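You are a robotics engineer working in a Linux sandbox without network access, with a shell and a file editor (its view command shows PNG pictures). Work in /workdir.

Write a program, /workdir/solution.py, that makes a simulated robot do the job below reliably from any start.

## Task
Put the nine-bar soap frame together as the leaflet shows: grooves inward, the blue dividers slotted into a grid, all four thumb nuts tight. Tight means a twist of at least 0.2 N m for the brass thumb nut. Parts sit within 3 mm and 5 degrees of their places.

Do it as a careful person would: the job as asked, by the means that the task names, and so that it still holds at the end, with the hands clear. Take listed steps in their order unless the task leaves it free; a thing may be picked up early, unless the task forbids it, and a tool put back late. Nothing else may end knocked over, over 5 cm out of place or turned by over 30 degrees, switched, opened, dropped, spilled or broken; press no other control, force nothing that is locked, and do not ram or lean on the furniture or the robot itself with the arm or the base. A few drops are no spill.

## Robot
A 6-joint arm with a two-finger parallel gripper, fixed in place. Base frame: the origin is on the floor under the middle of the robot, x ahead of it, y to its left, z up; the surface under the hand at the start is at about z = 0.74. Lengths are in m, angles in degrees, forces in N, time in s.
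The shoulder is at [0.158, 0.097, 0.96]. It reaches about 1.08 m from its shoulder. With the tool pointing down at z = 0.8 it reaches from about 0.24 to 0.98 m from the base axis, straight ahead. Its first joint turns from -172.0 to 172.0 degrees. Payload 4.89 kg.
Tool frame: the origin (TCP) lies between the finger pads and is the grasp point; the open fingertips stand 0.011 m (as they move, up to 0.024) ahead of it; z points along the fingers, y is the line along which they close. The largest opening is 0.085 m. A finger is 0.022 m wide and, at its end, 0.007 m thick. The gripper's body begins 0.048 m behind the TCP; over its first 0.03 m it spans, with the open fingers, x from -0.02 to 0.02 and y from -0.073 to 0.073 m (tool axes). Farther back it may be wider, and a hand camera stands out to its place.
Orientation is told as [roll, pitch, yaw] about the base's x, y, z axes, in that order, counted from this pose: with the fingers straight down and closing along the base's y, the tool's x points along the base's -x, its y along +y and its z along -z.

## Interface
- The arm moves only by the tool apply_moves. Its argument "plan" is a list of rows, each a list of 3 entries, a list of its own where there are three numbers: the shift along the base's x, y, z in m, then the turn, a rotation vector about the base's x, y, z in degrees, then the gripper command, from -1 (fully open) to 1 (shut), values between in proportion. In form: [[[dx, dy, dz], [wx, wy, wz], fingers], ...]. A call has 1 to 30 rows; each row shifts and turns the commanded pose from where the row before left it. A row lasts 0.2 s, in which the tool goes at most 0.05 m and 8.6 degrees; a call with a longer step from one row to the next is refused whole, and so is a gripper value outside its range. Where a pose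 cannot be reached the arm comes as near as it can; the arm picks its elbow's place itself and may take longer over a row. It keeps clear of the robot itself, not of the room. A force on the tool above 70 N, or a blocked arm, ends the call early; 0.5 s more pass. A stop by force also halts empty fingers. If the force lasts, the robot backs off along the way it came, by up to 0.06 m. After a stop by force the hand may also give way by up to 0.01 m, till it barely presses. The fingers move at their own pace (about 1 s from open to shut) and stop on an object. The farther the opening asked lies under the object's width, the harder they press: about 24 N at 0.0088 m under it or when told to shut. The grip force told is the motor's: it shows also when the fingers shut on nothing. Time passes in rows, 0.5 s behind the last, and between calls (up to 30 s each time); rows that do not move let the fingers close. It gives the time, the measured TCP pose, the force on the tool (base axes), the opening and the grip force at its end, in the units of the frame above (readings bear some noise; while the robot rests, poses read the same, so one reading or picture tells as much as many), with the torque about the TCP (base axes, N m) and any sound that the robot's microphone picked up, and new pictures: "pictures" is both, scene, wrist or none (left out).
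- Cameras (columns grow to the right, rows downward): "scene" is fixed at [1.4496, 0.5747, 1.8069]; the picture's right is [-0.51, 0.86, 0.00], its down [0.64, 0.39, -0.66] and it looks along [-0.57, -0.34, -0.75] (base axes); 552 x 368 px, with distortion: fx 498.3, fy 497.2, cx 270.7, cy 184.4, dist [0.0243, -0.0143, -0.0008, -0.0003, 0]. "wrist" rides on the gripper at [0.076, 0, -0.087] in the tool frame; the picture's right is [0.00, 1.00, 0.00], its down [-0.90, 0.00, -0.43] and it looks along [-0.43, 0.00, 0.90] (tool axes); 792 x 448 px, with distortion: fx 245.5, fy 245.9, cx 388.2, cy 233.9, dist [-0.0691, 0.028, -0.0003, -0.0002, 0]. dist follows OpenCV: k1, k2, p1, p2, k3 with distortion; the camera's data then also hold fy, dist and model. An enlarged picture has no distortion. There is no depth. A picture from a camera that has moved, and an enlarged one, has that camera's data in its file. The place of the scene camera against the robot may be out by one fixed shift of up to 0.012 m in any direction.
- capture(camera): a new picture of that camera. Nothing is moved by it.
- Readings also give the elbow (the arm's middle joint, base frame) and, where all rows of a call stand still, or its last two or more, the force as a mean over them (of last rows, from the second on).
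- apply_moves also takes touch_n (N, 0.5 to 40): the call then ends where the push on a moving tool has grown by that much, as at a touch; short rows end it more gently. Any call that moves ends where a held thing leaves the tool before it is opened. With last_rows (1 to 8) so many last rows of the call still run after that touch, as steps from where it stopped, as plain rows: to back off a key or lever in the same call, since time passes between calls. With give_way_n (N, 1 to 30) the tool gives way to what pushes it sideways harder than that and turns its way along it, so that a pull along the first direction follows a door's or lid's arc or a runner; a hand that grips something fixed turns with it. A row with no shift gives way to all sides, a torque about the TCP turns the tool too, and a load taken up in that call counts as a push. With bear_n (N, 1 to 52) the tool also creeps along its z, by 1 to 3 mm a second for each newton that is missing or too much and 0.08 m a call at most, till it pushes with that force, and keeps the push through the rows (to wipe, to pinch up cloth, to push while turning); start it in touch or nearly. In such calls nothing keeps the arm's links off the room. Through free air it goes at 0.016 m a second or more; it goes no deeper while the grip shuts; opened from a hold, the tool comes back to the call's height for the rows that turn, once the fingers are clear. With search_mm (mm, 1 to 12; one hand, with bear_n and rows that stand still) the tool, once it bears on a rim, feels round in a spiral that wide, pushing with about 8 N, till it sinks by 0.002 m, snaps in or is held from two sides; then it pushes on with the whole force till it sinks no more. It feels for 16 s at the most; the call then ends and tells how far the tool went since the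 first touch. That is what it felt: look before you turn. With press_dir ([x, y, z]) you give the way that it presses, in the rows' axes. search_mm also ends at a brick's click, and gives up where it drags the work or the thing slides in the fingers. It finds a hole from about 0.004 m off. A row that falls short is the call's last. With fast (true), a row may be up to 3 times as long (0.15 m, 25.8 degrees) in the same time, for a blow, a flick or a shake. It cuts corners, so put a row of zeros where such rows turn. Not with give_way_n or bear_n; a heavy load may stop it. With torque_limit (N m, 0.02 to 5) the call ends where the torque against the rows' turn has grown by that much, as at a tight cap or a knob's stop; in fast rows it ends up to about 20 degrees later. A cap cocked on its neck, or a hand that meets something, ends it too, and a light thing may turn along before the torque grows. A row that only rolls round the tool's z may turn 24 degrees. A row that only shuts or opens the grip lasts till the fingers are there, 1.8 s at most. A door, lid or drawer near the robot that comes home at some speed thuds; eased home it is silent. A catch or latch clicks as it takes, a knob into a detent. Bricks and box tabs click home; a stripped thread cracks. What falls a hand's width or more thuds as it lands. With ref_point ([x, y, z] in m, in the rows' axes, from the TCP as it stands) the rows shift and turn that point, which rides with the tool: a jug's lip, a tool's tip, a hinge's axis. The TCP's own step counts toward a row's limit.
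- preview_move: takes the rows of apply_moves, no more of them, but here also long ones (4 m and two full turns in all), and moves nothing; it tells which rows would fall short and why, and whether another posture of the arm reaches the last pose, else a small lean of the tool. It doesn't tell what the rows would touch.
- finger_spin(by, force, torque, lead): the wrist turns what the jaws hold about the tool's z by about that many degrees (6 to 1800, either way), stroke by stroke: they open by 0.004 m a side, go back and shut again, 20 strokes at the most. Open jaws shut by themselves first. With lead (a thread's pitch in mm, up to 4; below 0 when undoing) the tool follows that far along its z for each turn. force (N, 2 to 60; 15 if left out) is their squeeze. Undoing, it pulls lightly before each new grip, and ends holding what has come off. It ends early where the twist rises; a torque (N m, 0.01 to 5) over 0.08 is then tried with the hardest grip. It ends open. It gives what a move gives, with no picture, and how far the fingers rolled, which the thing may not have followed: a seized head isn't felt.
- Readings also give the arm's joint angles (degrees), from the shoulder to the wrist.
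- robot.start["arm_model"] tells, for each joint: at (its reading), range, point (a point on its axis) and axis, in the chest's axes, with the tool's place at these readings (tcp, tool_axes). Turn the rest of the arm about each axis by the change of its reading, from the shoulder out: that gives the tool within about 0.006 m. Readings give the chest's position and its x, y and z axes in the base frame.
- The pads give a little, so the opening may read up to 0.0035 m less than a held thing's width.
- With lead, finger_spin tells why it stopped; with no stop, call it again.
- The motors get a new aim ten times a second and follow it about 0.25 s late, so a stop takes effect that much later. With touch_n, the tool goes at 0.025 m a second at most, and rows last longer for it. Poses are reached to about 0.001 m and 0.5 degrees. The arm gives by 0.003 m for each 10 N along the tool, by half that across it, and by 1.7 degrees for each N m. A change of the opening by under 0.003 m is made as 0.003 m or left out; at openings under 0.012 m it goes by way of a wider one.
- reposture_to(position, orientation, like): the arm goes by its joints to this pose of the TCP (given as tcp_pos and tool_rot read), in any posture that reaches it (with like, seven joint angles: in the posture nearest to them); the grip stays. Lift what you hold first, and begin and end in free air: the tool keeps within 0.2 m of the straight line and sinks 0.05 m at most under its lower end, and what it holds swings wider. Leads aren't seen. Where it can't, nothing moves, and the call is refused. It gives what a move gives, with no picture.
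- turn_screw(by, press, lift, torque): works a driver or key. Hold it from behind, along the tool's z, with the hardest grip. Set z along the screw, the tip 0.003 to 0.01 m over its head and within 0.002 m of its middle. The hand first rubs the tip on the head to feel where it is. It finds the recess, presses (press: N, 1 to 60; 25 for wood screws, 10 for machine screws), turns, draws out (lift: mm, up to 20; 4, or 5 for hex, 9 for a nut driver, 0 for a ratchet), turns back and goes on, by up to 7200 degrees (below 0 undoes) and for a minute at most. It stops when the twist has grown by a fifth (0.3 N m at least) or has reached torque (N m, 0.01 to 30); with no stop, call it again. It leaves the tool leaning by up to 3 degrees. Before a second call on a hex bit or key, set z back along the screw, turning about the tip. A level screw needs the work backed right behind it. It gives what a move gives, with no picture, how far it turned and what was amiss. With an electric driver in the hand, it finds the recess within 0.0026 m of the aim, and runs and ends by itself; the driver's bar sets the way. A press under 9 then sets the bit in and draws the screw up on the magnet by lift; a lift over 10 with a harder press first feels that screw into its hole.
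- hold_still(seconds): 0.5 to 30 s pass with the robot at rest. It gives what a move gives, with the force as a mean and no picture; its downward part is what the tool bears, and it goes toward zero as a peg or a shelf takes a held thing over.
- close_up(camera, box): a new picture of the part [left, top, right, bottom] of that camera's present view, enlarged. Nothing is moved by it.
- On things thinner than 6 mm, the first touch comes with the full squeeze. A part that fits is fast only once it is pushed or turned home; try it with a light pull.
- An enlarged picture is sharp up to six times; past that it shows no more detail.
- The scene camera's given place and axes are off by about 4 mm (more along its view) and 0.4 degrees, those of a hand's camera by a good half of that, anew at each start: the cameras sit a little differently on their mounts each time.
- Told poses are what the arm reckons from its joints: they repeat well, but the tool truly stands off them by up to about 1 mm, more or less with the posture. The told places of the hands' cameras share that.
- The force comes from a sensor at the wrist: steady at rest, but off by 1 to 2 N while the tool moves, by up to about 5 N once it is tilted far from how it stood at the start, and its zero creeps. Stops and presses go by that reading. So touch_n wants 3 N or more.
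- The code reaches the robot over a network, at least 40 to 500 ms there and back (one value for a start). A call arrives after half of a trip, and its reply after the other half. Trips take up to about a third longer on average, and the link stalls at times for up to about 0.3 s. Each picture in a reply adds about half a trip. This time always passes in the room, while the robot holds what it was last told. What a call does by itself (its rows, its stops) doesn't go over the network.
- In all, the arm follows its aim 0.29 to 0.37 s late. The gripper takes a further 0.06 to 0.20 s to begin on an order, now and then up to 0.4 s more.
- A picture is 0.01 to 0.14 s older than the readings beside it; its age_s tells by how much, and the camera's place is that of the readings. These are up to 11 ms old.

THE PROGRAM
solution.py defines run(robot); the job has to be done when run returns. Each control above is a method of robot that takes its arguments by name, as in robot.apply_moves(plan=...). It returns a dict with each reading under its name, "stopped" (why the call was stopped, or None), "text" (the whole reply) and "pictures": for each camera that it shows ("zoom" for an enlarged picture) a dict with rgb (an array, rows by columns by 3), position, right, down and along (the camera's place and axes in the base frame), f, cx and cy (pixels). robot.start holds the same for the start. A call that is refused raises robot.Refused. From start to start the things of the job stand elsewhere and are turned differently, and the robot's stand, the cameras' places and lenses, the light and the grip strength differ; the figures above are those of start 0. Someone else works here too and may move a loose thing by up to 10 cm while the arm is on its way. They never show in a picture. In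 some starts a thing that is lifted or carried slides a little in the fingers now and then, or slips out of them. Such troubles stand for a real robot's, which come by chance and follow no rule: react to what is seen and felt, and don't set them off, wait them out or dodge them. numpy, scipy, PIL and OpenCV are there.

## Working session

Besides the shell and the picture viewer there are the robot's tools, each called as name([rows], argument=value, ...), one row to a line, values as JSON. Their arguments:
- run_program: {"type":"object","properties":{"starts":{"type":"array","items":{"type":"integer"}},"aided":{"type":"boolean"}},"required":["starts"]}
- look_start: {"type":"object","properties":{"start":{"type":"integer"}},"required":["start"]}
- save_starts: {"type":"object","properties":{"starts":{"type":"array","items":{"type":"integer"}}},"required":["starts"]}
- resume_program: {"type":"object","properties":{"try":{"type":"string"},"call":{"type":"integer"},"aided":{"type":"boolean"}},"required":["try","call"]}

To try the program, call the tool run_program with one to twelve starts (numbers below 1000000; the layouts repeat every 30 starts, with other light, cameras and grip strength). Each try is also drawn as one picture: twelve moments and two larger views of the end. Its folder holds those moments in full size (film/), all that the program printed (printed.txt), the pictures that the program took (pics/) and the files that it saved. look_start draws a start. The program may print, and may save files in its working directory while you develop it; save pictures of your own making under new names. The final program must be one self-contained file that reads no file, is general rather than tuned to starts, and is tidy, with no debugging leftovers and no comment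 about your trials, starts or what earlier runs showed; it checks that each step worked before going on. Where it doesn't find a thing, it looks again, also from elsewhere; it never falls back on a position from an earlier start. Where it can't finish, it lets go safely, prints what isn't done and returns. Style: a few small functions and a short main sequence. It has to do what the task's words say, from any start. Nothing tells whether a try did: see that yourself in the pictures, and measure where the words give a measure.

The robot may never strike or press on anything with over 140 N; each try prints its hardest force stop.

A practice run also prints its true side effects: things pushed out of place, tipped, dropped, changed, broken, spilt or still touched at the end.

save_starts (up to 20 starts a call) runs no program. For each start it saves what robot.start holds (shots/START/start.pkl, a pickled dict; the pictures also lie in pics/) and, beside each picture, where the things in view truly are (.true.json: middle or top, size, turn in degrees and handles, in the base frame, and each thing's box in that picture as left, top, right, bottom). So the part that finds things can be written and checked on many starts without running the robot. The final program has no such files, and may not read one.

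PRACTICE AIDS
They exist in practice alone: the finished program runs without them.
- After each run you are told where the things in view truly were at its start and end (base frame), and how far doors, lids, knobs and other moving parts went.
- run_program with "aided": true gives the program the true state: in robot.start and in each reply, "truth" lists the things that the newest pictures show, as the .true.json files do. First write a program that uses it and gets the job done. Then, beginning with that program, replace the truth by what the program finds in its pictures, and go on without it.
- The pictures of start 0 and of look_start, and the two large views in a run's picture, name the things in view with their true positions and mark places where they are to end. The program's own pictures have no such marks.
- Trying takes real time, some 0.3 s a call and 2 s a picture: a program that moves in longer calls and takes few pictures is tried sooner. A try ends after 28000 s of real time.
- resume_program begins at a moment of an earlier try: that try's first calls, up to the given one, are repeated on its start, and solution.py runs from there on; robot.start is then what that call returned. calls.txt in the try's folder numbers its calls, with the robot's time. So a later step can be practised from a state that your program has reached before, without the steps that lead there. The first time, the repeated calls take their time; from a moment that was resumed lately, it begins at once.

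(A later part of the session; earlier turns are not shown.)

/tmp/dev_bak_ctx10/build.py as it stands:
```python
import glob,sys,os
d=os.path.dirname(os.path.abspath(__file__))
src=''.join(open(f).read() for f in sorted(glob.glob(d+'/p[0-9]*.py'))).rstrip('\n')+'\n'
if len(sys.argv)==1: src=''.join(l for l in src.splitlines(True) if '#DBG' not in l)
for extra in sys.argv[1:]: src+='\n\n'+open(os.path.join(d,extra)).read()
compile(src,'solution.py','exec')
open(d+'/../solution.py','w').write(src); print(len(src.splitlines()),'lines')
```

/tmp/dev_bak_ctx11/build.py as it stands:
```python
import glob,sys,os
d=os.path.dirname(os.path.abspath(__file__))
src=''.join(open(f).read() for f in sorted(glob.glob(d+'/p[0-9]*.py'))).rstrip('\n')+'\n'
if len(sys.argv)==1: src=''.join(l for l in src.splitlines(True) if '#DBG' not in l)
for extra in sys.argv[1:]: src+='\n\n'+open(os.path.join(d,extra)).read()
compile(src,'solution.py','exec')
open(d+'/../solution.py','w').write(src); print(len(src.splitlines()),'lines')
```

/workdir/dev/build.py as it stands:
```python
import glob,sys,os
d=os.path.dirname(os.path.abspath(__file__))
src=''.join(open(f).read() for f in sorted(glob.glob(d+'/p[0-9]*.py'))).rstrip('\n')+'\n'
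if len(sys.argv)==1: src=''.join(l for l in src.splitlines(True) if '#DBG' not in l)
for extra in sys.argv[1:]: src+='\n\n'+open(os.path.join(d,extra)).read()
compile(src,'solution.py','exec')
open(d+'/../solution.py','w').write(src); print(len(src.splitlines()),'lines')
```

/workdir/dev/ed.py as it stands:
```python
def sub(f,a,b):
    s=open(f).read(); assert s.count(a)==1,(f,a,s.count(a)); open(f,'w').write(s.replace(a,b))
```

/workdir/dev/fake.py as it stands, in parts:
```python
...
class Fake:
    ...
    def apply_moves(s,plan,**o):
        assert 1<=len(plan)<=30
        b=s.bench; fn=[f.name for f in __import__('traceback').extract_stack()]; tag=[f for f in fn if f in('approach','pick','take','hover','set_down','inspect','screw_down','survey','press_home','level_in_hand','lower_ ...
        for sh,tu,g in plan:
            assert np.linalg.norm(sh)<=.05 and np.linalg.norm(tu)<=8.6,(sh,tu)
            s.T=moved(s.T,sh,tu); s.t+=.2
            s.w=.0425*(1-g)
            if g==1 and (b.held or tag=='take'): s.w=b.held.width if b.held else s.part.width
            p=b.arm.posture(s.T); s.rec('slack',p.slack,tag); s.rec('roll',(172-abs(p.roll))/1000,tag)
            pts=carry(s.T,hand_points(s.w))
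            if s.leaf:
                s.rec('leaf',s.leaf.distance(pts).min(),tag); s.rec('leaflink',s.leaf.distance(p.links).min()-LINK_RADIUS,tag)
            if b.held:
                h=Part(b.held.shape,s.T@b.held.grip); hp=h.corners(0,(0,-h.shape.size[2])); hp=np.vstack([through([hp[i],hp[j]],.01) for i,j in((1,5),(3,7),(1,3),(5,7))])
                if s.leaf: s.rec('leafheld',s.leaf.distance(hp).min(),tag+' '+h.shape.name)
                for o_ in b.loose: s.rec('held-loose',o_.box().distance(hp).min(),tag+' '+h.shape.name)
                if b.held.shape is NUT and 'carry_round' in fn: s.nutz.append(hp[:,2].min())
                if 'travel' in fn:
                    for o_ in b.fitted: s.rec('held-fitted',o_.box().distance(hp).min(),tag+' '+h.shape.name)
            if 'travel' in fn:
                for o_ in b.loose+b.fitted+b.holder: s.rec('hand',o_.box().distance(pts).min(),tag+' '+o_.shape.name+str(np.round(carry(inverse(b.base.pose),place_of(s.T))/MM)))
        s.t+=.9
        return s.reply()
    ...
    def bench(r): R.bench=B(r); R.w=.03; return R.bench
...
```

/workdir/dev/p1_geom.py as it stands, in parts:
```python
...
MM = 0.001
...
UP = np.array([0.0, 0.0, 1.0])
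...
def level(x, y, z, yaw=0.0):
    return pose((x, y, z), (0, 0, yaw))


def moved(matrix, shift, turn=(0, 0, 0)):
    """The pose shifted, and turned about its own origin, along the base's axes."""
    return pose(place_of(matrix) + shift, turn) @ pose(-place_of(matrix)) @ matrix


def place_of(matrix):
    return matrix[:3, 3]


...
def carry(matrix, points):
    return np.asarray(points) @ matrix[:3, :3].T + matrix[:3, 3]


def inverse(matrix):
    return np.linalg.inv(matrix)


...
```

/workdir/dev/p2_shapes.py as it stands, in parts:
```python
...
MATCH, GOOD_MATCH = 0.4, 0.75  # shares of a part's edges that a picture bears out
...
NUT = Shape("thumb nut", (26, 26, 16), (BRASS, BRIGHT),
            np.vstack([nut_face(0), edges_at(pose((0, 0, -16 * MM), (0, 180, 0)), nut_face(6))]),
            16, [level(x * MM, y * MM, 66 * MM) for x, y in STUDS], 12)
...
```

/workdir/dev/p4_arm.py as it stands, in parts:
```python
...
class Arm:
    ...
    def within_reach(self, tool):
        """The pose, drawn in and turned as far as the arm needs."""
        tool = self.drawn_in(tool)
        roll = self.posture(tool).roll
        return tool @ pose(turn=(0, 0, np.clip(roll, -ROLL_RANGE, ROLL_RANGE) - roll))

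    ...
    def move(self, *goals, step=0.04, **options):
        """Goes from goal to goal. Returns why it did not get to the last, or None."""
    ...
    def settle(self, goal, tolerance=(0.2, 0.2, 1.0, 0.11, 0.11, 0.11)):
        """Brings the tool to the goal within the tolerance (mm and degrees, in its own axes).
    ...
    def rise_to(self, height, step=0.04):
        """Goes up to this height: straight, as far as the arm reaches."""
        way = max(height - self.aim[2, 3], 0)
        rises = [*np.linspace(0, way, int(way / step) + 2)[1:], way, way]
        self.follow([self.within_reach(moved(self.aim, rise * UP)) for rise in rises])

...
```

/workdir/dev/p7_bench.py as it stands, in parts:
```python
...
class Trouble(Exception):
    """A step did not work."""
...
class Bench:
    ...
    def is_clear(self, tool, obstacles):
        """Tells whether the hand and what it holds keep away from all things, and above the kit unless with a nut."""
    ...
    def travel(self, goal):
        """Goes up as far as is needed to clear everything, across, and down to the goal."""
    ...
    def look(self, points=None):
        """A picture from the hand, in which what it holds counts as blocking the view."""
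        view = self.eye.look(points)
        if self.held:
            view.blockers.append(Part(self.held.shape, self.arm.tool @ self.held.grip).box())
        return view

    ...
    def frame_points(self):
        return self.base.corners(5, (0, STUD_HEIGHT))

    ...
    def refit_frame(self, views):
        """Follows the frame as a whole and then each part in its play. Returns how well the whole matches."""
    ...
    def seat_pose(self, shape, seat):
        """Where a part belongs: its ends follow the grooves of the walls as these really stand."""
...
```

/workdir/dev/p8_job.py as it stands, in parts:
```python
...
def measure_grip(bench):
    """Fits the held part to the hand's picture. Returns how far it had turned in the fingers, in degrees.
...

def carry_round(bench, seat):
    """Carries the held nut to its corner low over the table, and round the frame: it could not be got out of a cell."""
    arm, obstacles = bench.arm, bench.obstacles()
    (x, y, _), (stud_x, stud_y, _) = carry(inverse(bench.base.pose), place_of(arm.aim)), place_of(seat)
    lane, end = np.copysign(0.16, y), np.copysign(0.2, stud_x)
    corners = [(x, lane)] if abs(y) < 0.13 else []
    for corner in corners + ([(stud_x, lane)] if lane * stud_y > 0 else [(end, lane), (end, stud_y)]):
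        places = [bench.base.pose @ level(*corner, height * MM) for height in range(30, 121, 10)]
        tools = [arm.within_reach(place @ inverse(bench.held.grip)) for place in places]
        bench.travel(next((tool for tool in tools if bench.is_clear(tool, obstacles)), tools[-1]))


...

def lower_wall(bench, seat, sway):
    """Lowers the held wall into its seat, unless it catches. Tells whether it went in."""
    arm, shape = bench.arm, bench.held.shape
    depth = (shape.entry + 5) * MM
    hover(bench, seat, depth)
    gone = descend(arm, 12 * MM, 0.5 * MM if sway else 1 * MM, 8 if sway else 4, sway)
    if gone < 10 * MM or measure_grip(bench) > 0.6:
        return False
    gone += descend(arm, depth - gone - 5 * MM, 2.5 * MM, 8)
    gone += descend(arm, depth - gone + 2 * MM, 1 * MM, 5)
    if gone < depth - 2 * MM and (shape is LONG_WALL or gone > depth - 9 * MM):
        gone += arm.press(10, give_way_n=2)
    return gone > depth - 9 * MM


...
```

```bash
cd /workdir/dev; cat > /tmp/e3.py <<'EOF'
from ed import sub
s=open('p8_job.py').read(); a=s.index('def carry_round'); b=s.index('def lower_wall')
s=s[:a]+'''def tool_over(bench, seat, height):
    """The pose of the tool that holds its part this high over the seat."""
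    return moved(bench.seat_pose(bench.held.shape, seat), height * UP) @ inverse(bench.held.grip)


def carry_round(bench, seat, height):
    """Takes the held nut low round the frame, and then slowly in over its stud: it could not be got out of a cell."""
    arm, obstacles = bench.arm, bench.obstacles()
    (x, y, _), (stud_x, stud_y, _) = carry(inverse(bench.base.pose), place_of(arm.aim)), place_of(seat)
    lane, end = np.copysign(0.16, y), np.copysign(0.2, stud_x)
    corners = [(x, lane)] if abs(y) < 0.13 else []
    for corner in corners + ([(stud_x, lane)] if lane * stud_y > 0 else [(end, lane), (end, stud_y)]):
        places = [bench.base.pose @ level(*corner, z * MM) for z in range(30, 121, 10)]
        tools = [arm.within_reach(place @ inverse(bench.held.grip)) for place in places]
        bench.travel(next((tool for tool in tools if bench.is_clear(tool, obstacles)), tools[-1]))
    measure_grip(bench)
    arm.rise_to(tool_over(bench, seat, height)[2, 3])
    if arm.move(tool_over(bench, seat, height), step=5 * MM, touch_n=6):
        raise Trouble("a thumb nut did not get over its stud")


def hover(bench, seat, height):
    """Holds the part exactly this high over its seat."""
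    arm, is_nut = bench.arm, bench.held.shape is NUT
    if is_nut:
        carry_round(bench, seat, height)
    else:
        bench.travel(arm.within_reach(tool_over(bench, seat, height + 0.045)))
    if bench.refit_frame([bench.look(bench.frame_points())]).max() < MATCH:
        raise Trouble("the frame is no longer where it was seen")
    if not is_nut:
        arm.move(tool_over(bench, seat, height + 0.012), step=0.01)
    measure_grip(bench)
    arm.settle(tool_over(bench, seat, height))


'''+s[b:]
open('p8_job.py','w').write(s)
EOF
PYTHONPATH=. python3 /tmp/e3.py; export OMP_NUM_THREADS=1 OPENBLAS_NUM_THREADS=1; python3 fake4.py | cut -c1-200; python3 fake3.py | grep -v "^ok .*thumb\|^ok .*divider" | cut -c1-200
```

```text
ok   0:165 long divider at[ 50 -21  36] up[0.3 0.9 0. ] r0.59: (-15,0,18)r20c260w64 >148 (-15,-30,0)r6c46w3 L |  6s
ok   0:269 short divider at[25 -1 72] up[-0.1 -0.2  1. ] r0.61: L |  1s
ok   5:266 long divider at[175   2  -1] up[0.  0.9 0.5] r0.53: (85,-50,0)r5c70w3 L |  5s
ok   6:165 long divider at[-214    7   24] up[-0. -0.  1.] r0.52: L |  1s
ok   6:247 short divider at[-221  -13   10] up[-0. -1.  0.] r0.52: (0,0,-18)r14c263w64 >163 (0,45,0)r5c62w3 L |  9s
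ok   12:160 long divider at[-142  -27   42] up[0.3 0.5 0.8] r0.52: (85,0,0)r8c32w3 L |  1s
ok   13:184 long divider at[203  46  25] up[-0. -0.  1.] r0.43: L |  1s
ok   13:281 short divider at[153  -1  17] up[-0.   0.1  1. ] r0.48: (52,0,0)r7c15w3 L |  1s
ok   14:174 long divider at[-14 -26  35] up[ 0.3 -1.   0.2] r0.66: (-15,0,18)r20c263w64 >148 (-15,30,0)r6c46w3 L |  5s
ok   19:165 long divider at[-149   25   36] up[ 0.3 -0.9  0.4] r0.69: (-85,5,0)r6c45w3 L |  2s
ok   19:254 short divider at[-167   28   -1] up[-0.   1.   0.1] r0.70: DRAG([-12, -38], 0) (0,0,-18)r3c294w64 >147 (0,45,0)r10c46w3 L |  18s
ok   21:153 long divider at[-5 -2 28] up[-0.2 -1.   0. ] r0.68: (-15,0,-18)r20c261w64 >147 (-15,-35,0)r9c47w3 L |  7s
ok   21:309 short divider at[-222    2   23] up[-0.3 -0.9 -0.3] r0.72: (52,0,0)r17c10w3 (-52,45,0)r2c110w3 L | held-loose -1(take short divider) 3s
ok   0:0 long wall at[-97  28  46] up[ 0.1 -0.   1. ] r0.73: >1 |  1s
ok   0:1 end wall at[101  10   7] up[-0. -1.  0.] r0.54: (0,0,36)r9c145w50 >132 (0,0,-30)r20c31w15 >1 |  9s
ok   0:2 end wall at[255 197  -8] up[ 0.  1. -0.] r0.38: (0,8,-30)r7c152w50 >144 (0,0,-48)r20c44w15 >4 | leafheld 3(take end wall) 7s
ok   6:0 long wall at[187 -34  -6] up[-0. -1.  0.] r0.92: (0,4,-36)r3c182w50 >132 (0,0,-24)r20c32w20 >1 |  11s
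ok   6:1 long wall at[291  -1  -6] up[ 0. -1.  0.] r1.03: DRAG([-89, 12], 40) (0,4,30)r9c148w50 >132 (0,0,30)r20c32w20 >1 |  11s
ok   6:2 end wall at[-68  -1   8] up[ 0.  1. -0.] r0.67: (0,0,30)r9c145w50 >133 (0,0,36)r13c32w15 >1 |  14s
ok   6:3 end wall at[-68  -1   8] up[ 0. -1.  0.] r0.67: (0,0,30)r9c145w50 >134 (0,0,36)r13c32w15 >1 |  14s
FAIL 6:4 thumb nut at[101  11   8] up[ 0. -0.  1.] r0.84: the thumb nut lay where  |  5s
FAIL 6:5 thumb nut at[126 -14   8] up[0. 0. 1.] r0.86: the thumb nut lay where  |  4s
FAIL 6:6 thumb nut at[ 62 -24   8] up[-0. -0.  1.] r0.80: the thumb nut lay where  |  6s
FAIL 9:2 short divider at[-234   -1   25] up[-0. -0.  1.] r0.53: the short divider lay wh |  1s
ok   12:0 end wall at[-127   -3   32] up[0.3 0.9 0. ] r0.54: (0,0,48)r16c137w50 >132 (0,0,36)r13c31w15 >1 |  10s
ok   12:1 end wall at[-83 -11  51] up[0.3 0.  0.9] r0.58: >1 |  1s
ok   16:0 end wall at[-122 -152   -9] up[-0. -1. -0.] r0.78: (30,8,48)r7c157w50 >133 (0,0,-18)r20c31w15 >0 |  11s
ok   16:1 end wall at[-69  -2  49] up[ 0.3 -0.1  0.9] r0.63: >0 |  1s
FAIL 16:4 thumb nut at[-51  49   8] up[0. 0. 1.] r0.57: the thumb nut lay where  |  6s
ok   19:0 long wall at[128  23  25] up[-0.  0.  1.] r0.59:  |  0s
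ok   19:1 long wall at[219  48  -6] up[-0. -1.  0.] r0.56: (0,0,48)r9c145w50 >132 (0,0,36)r20c32w20 >0 |  7s
ok   19:2 end wall at[-116  -28    7] up[-0.  1. -0.] r0.72: (0,0,42)r9c145w50 >132 (0,0,36)r13c31w15 >0 |  9s
ok   19:3 end wall at[ 106 -114    5] up[-0.1  1.  -0.2] r0.73: (-45,-8,-30)r3c187w50 >132 (0,0,-24)r20c32w15 >0 |  11s
ok   25:0 end wall at[-251 -111   -9] up[ 0. -1. -0.] r0.47: (-15,4,-30)r6c152w50 >132 (0,0,36)r13c31w15 >1 |  10s
ok   25:1 end wall at[-33 -35   7] up[0. 1. 0.] r0.68: (-45,-8,-30)r4c178w50 >132 (0,0,-30)r20c31w15 >1 |  13s
FAIL 25:3 thumb nut at[-52  61   8] up[-0. -0.  1.] r0.66: DRAG([-18, -10], 20) DRAG([-17, 10], 0) DRAG([17, -10], 0) DRAG([-17, 10], 0) the thumb nut lay where  |  74s
27:2 not found
```

```bash
cd /workdir/dev; export OMP_NUM_THREADS=1 OPENBLAS_NUM_THREADS=1; sed -i "s/if b.held.shape is NUT and 'carry_round' in fn: s.nutz/if b.held.shape is NUT and 'carry_round' in fn and 'travel' not in fn:\n                    for o_ in b.fitted+b.loose+b.holder: s.rec('nut-in-hand',o_.box().distance(pts).min(),o_.shape.name); s.rec('nut-in',o_.box().distance(hp).min(),o_.shape.name)\n                if b.held.shape is NUT and 'carry_round' in fn and 'travel' in fn: s.nutz/" fake.py; python3 fake.py 2>&1 | sed 's/.*tn tn tn tn//' | cut -c1-200
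```

```text
 nutz mean 32 max 40
(0,0,20)r9c15 nutz mean 36 max 50
 nutz mean 33 max 40
 nutz mean 38 max 50
 nutz mean 48 max 100
 nutz mean 36 max 50
 nutz mean 50 max 100
 nutz mean 47 max 100
 nutz mean 36 max 50
 nutz mean 51 max 100
      slack 2(set_down)
 nutz mean 34 max 50
 nutz mean 32 max 40
 nutz mean 33 max 40
 nutz mean 36 max 50
 nutz mean 32 max 40
 nutz mean 49 max 100
 nutz mean 36 max 50
 nutz mean 32 max 40
 nutz mean 35 max 50
 nutz mean 34 max 50
 nutz mean 37 max 50
      slack 2(set_down)
 nutz mean 33 max 50
 nutz mean 30 max 30
 nutz mean 32 max 40
 nutz mean 32 max 40
 nutz mean 35 max 50
 nutz mean 34 max 50
27 t=586 n=202 lw(0,-4,0)r14c4 lw(0,-24,0)r20c24 ew ew ld ld sd sd tn tn tn(0,0,5)r9c5 tn nutz mean 48 max 100
 nutz mean 35 max 50
 nutz mean 32 max 40
```

```bash
cd /workdir/dev; ls; wc -l p[0-9]*.py; python3 build.py x_log.py; wc -l ../solution.py
```

```text
base0.npy
build.py
drops.py
ed.py
fake.py
fake2.py
fake3.py
fake4.py
found024.pkl
found027.pkl
lib.py
mount0.npy
p1_geom.py
p2_shapes.py
p3_vision.py
p3b_fallen.py
p4_arm.py
p5_cam.py
p6_plan.py
p7_bench.py
p8_job.py
pic.py
t1.py
t10.py
t11.py
t12.py
t13.py
t14.py
t15.py
t16.py
t17.py
t18.py
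t19.py
t2.py
t20.py
t21.py
t22.py
t23.py
t24.py
t25.py
t3.py
t4.py
t5.py
t6.py
t7.py
t8.py
t9.py
x_drop.py
x_flat.py
x_inject.py
x_inject2.py
x_log.py
x_q.py
x_survey.py
  132 p1_geom.py
  160 p2_shapes.py
  227 p3_vision.py
  182 p3b_fallen.py
  165 p4_arm.py
   43 p5_cam.py
  236 p6_plan.py
  323 p7_bench.py
  512 p8_job.py
 1980 total
2014 lines
2014 ../solution.py
```

```bash
cd /workdir/dev; cat p1_geom.py p2_shapes.py
```

```text
"""Assembles the nine-bar soap frame: long walls, end walls, dividers, thumb nuts.

Every part is found by fitting its known edges to camera pictures. Poses are 4x4 matrices in the
robot's base frame; a part's own frame lies in the middle of its top face, x along its length and
y toward its grooves.
"""
import re
from collections import Counter
from contextlib import suppress
from dataclasses import dataclass
from functools import lru_cache
from itertools import product

import cv2
import numpy as np
from scipy.ndimage import gaussian_filter1d, map_coordinates
from scipy.optimize import least_squares
from scipy.spatial import cKDTree
from scipy.spatial.transform import Rotation

MM = 0.001
TABLE_Z = 0.74
UP = np.array([0.0, 0.0, 1.0])


# ---------------------------------------------------------------- poses

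def pose(position=(0, 0, 0), turn=(0, 0, 0)):
    """The pose with this position and this rotation vector in degrees."""
    matrix = np.eye(4)
    matrix[:3, :3] = Rotation.from_rotvec(turn, degrees=True).as_matrix()
    matrix[:3, 3] = position
    return matrix


def level(x, y, z, yaw=0.0):
    return pose((x, y, z), (0, 0, yaw))


def moved(matrix, shift, turn=(0, 0, 0)):
    """The pose shifted, and turned about its own origin, along the base's axes."""
    return pose(place_of(matrix) + shift, turn) @ pose(-place_of(matrix)) @ matrix


def place_of(matrix):
    return matrix[:3, 3]


def turn_of(matrix):
    return Rotation.from_matrix(matrix[:3, :3]).as_rotvec(degrees=True)


def yaw_of(matrix):
    return np.degrees(np.arctan2(matrix[1, 0], matrix[0, 0]))


def tilt_of(matrix):
    return np.degrees(np.arccos(np.clip(abs(matrix[2, 2]), 0, 1)))


def is_level(matrix):
    return matrix[2, 2] > 0 and tilt_of(matrix) < 0.3


def carry(matrix, points):
    return np.asarray(points) @ matrix[:3, :3].T + matrix[:3, 3]


def inverse(matrix):
    return np.linalg.inv(matrix)


def unit(vectors):
    return vectors / (np.linalg.norm(vectors, axis=-1, keepdims=True) + 1e-12)


def dot(a, b):
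    return np.sum(a * b, axis=-1)


def through(corners, step):
    """Points, at most a step apart, along the line through the corners."""
    corners = np.asarray(corners, float)
    return np.vstack([np.linspace(a, b, int(np.linalg.norm(b - a) / step) + 2) for a, b in zip(corners, corners[1:])])


def compass(count):
    """Level directions, evenly all round."""
    angles = np.linspace(0, 2 * np.pi, count, endpoint=False)
    return np.stack([np.cos(angles), np.sin(angles), 0 * angles], axis=1)


def wrapped(angle, period=360.0):
    return (angle + period / 2) % period - period / 2


@dataclass
class Box:
    """A solid block: the pose of its middle and its half sizes."""
    pose: np.ndarray
    half: np.ndarray

    def distance(self, points):
        beyond = np.abs(carry(inverse(self.pose), points)) - self.half
        return np.linalg.norm(np.maximum(beyond, 0), axis=-1) + np.minimum(beyond.max(axis=-1), 0)

    def surface(self, step=3 * MM):
        """A grid of points on all its faces."""
        ticks = [np.linspace(-half, half, int(2 * half / step) + 2) for half in self.half]
        faces = [np.meshgrid(*ticks[:axis], ticks[axis][[0, -1]], *ticks[axis + 1:]) for axis in range(3)]
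        return carry(self.pose, np.vstack([np.stack(face, axis=-1).reshape(-1, 3) for face in faces]))

    def turned(self, turn):
        """The same block with its axes named anew, after this turn."""
        return Box(self.pose @ pose(turn=turn), np.abs(Rotation.from_rotvec(turn, degrees=True).inv().apply(self.half)))

    def hides(self, eye, points):
        """Which of the points lie behind the block, seen from the eye."""
        back = inverse(self.pose)
        start = carry(back, eye)
        ray = carry(back, points) - start + 1e-12
        ends = np.stack([(-self.half - start) / ray, (self.half - start) / ray])
        enter, leave = ends.min(axis=0).max(axis=-1), ends.max(axis=0).min(axis=-1)
        return (enter < leave) & (leave > 0) & (enter < 1 - 4 * MM / np.linalg.norm(ray, axis=-1))


def block(frame, xs, ys, zs):
    """The block that spans these ranges, in mm, along the axes of the frame."""
    spans = np.array([xs, ys, zs]) * MM
    return Box(frame @ pose(spans.mean(axis=1)), np.abs(spans[:, 1] - spans[:, 0]) / 2)


# ---------------------------------------------------------------- the parts of the kit (mm)

STUDS = [(x, y) for x in (-131, 131) for y in (-88, 88)]
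STUD_HEIGHT, THREAD, PITCH = 62, 6.5, 1.0
TIGHT, TIGHT_ENOUGH = 0.35, 0.21  # N m: the twist aimed at, and the least that will do
MATCH, GOOD_MATCH = 0.4, 0.75  # shares of a part's edges that a picture bears out
TURNED_UP = 0.45  # A face that looks upward by this much is lit well enough to stand out.
BRIGHT, DARK = (0.33, 0.34, 0.33), (-0.33, -0.34, -0.33)
PALE_BLUE, BLUE = (-0.25, 0.25, 1.0), (-1.0, 0.0, 1.0)
BRASS, WOOD, PINK = (0.8, 0.5, -1.0), (1.0, 0.0, -1.0), (1.0, -2.0, 1.0)


def edge(a, b, rounding=0.0, face=UP):
    """Sample rows [point, direction, outward, face normal, rounding] of the edge from a to b.

    The face lies to the left of the edge, seen along its normal from outside.
    """
    a, b = np.array(a, float), np.array(b, float)
    count = max(4, int(np.linalg.norm(b - a) / 3))
    along = unit(b - a)
    points = a + np.linspace(0, 1, count + 2)[1:-1, None] * (b - a)
    rest = np.concatenate([along, np.cross(along, face), face, [rounding * MM]])
    return np.hstack([points * MM, np.tile(rest, (count, 1))])


def outline(corners, rounding=0.0):
    """The edges of a top face with these corners, given anticlockwise."""
    return np.vstack([edge((*a, 0), (*b, 0), rounding) for a, b in zip(corners, corners[1:] + corners[:1])])


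def circle(centre, radius, count, rounding=0.0, hole=False, face=UP):
    spokes = compass(count)
    outward = -spokes if hole else spokes
    return np.hstack([(centre + radius * spokes) * MM, np.cross(face, outward), outward,
                      np.tile([*face, rounding * MM], (count, 1))])


def strip_top(left, right, left_rounding, right_rounding):
    """The edges of a stretch of a divider's top between two chamfered ends."""
    return np.vstack([edge((left + 2, -1.5, 0), (right - 2, -1.5, 0), 0.2),
                      edge((right - 2, 1.5, 0), (left + 2, 1.5, 0), 0.2),
                      edge((right, -1.5, 0), (right, 1.5, 0), right_rounding),
                      edge((left, 1.5, 0), (left, -1.5, 0), left_rounding)])


def rectangle(left, right, width):
    return [(left, -width / 2), (right, -width / 2), (right, width / 2), (left, width / 2)]


def grooved(length, width, grooves):
    """The corners of a wall's top, with grooves (middle, width, depth) in its +y side."""
    corners = rectangle(-length / 2, length / 2, width)
    for middle, wide, deep in sorted(grooves + [(-m, w, d) for m, w, d in grooves], reverse=True):
        corners[-1:-1] = [(middle + wide / 2, width / 2), (middle + wide / 2, width / 2 - deep),
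                          (middle - wide / 2, width / 2 - deep), (middle - wide / 2, width / 2)]
    return corners


def edges_at(face, edges):
    """The edge samples of a top face, moved to a face with this pose."""
    return np.hstack([carry(face, edges[:, :3]), *(edges[:, k:k + 3] @ face[:3, :3].T for k in (3, 6, 9)), edges[:, 12:]])


def sides(length, width, height, slots=(), turn=90):
    """The edges of both broad faces. Slots are cut from the top, or with a turn of -90 from the bottom."""
    face = pose((0, 0, -height * MM / 2), (turn, 0, 0)) @ pose((0, 0, width * MM / 2))
    edges = outline(grooved(length, height, list(slots)), 0.3)
    return np.vstack([edges_at(level(0, 0, 0, yaw) @ face, edges) for yaw in (0, 180)])


def nut_face(boss):
    """The rim and the bore of a thumb nut, from a side on which its middle stands out by this much."""
    return np.vstack([circle((0, 0, -boss), 12.7, 48, 1.4), circle((0, 0, 0), 3.3, 24, hole=True)])


@dataclass(eq=False)
class Shape:
    """A kind of part.

    Each of its colours weighs the channels so that it may be brighter than what borders it. rest is the
    height of its top as it waits on the table, and entry how far it goes down from first meeting the frame.
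    """
    name: str
    size: tuple
    colours: tuple
    edges: np.ndarray
    rest: float
    seats: list = ()
    entry: float = 0.0


def opposite_seats(x, y, z, yaw):
    return [level(0, 0, 0, side) @ level(x * MM, y * MM, z * MM, yaw) for side in (0, 180)]


BASE = Shape("frame base", (290, 200, 16), (DARK,),
             np.vstack([outline(rectangle(-145, 145, 200), 1.0),
                        *(circle((x, y, STUD_HEIGHT), 2.0, 16, hole=True) for x, y in STUDS)]), 16)
LONG_WALL = Shape("long wall", (290, 20, 50), (BRIGHT,),
                  np.vstack([outline(grooved(290, 20, [(112.5, 16.5, 5), (35, 4.6, 4)]), 0.4),
                             *(circle((x, 0, 0), 3.75, 16, hole=True) for x in (-131, 131)), sides(290, 20, 50)]),
                  50, opposite_seats(0, -88, 50, 0), 62)
END_WALL = Shape("end wall", (164, 15, 50), (BRIGHT,),
                 np.vstack([outline(grooved(164, 15, [(26, 4.6, 4)]), 0.4), sides(164, 15, 50)]),
                 50, opposite_seats(112.5, 0, 50, 90), 50)
LONG_DIVIDER = Shape("long divider", (216, 3, 64), (PALE_BLUE, BLUE),
                     np.vstack([strip_top(-108, -37.3, 3, 2.2), strip_top(-32.7, 32.7, 2.2, 2.2),
                                strip_top(37.3, 108, 2.2, 3), sides(216, 3, 64, [(35, 4.6, 32)])]),
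                     72, opposite_seats(0, -26, 64, 0), 50)
SHORT_DIVIDER = Shape("short divider", (162, 3, 64), (PALE_BLUE, BLUE),
                      np.vstack([strip_top(-81, 81, 3, 3), sides(162, 3, 64, [(26, 4.6, 32)], -90)]),
                      72, opposite_seats(35, 0, 64, 90), 64)
NUT = Shape("thumb nut", (26, 26, 16), (BRASS, BRIGHT),
            np.vstack([nut_face(0), edges_at(pose((0, 0, -16 * MM), (0, 180, 0)), nut_face(6))]),
            16, [level(x * MM, y * MM, 66 * MM) for x, y in STUDS], 12)
LEAFLET_FOOT = Shape("leaflet's foot", (420, 2, 2), (BRIGHT,), edge((-210, 0, 0), (210, 0, 0)), 0)
LEAFLET = Shape("leaflet", (500, 297, 2), (), None, 0)
HOLDER_FLOOR = Shape("holder's floor", (140, 132, 8), (WOOD,), outline(rectangle(-70, 70, 132), 0.4), 8)
HOLDER_RAIL = Shape("holder's rail", (16, 132, 24), (), None, 24)
LEAFLET_SLOPE, SOAP_HEIGHT = 63, 60

WALLS, DIVIDERS = (LONG_WALL, END_WALL), (LONG_DIVIDER, SHORT_DIVIDER)
KIT = (*WALLS, *DIVIDERS, NUT)


@dataclass(eq=False)
class Part:
    """A thing of the kit.

    While it is held, grip is its pose in the tool's frame, width what it measures between the fingers, and home
    the pose it was taken from; square tells whether it stood level in them. Once fitted, seat is its pose on the base.
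    """
    shape: Shape
    pose: np.ndarray
    grip: np.ndarray = None
    width: float = 0.0
    home: np.ndarray = None
    square: bool = False
    seat: np.ndarray = None
    tight: bool = False

    def box(self):
        length, width, height = self.shape.size
        return block(self.pose, (-length / 2, length / 2), (-width / 2, width / 2), (-height, 0))

    def middle(self):
        return place_of(self.box().pose)

    def shows_a_face(self):
        return (self.shape.edges[:, 9:12] @ self.pose[2, :3]).max() > (0.99 if self.shape is NUT else TURNED_UP)

    def flipped(self, turn):
        """The part as it would be, turned about its middle."""
        middle = pose((0, 0, -self.shape.size[2] * MM / 2))
        return Part(self.shape, self.pose @ middle @ pose(turn=turn) @ inverse(middle))

    def corners(self, margin, heights=(0,)):
        """The corners of its top face, widened by the margin, at these heights over it (mm)."""
        xs, ys = ((-size / 2 - margin, size / 2 + margin) for size in self.shape.size[:2])
        return carry(self.pose, np.array(list(product(xs, ys, heights))) * MM)
```

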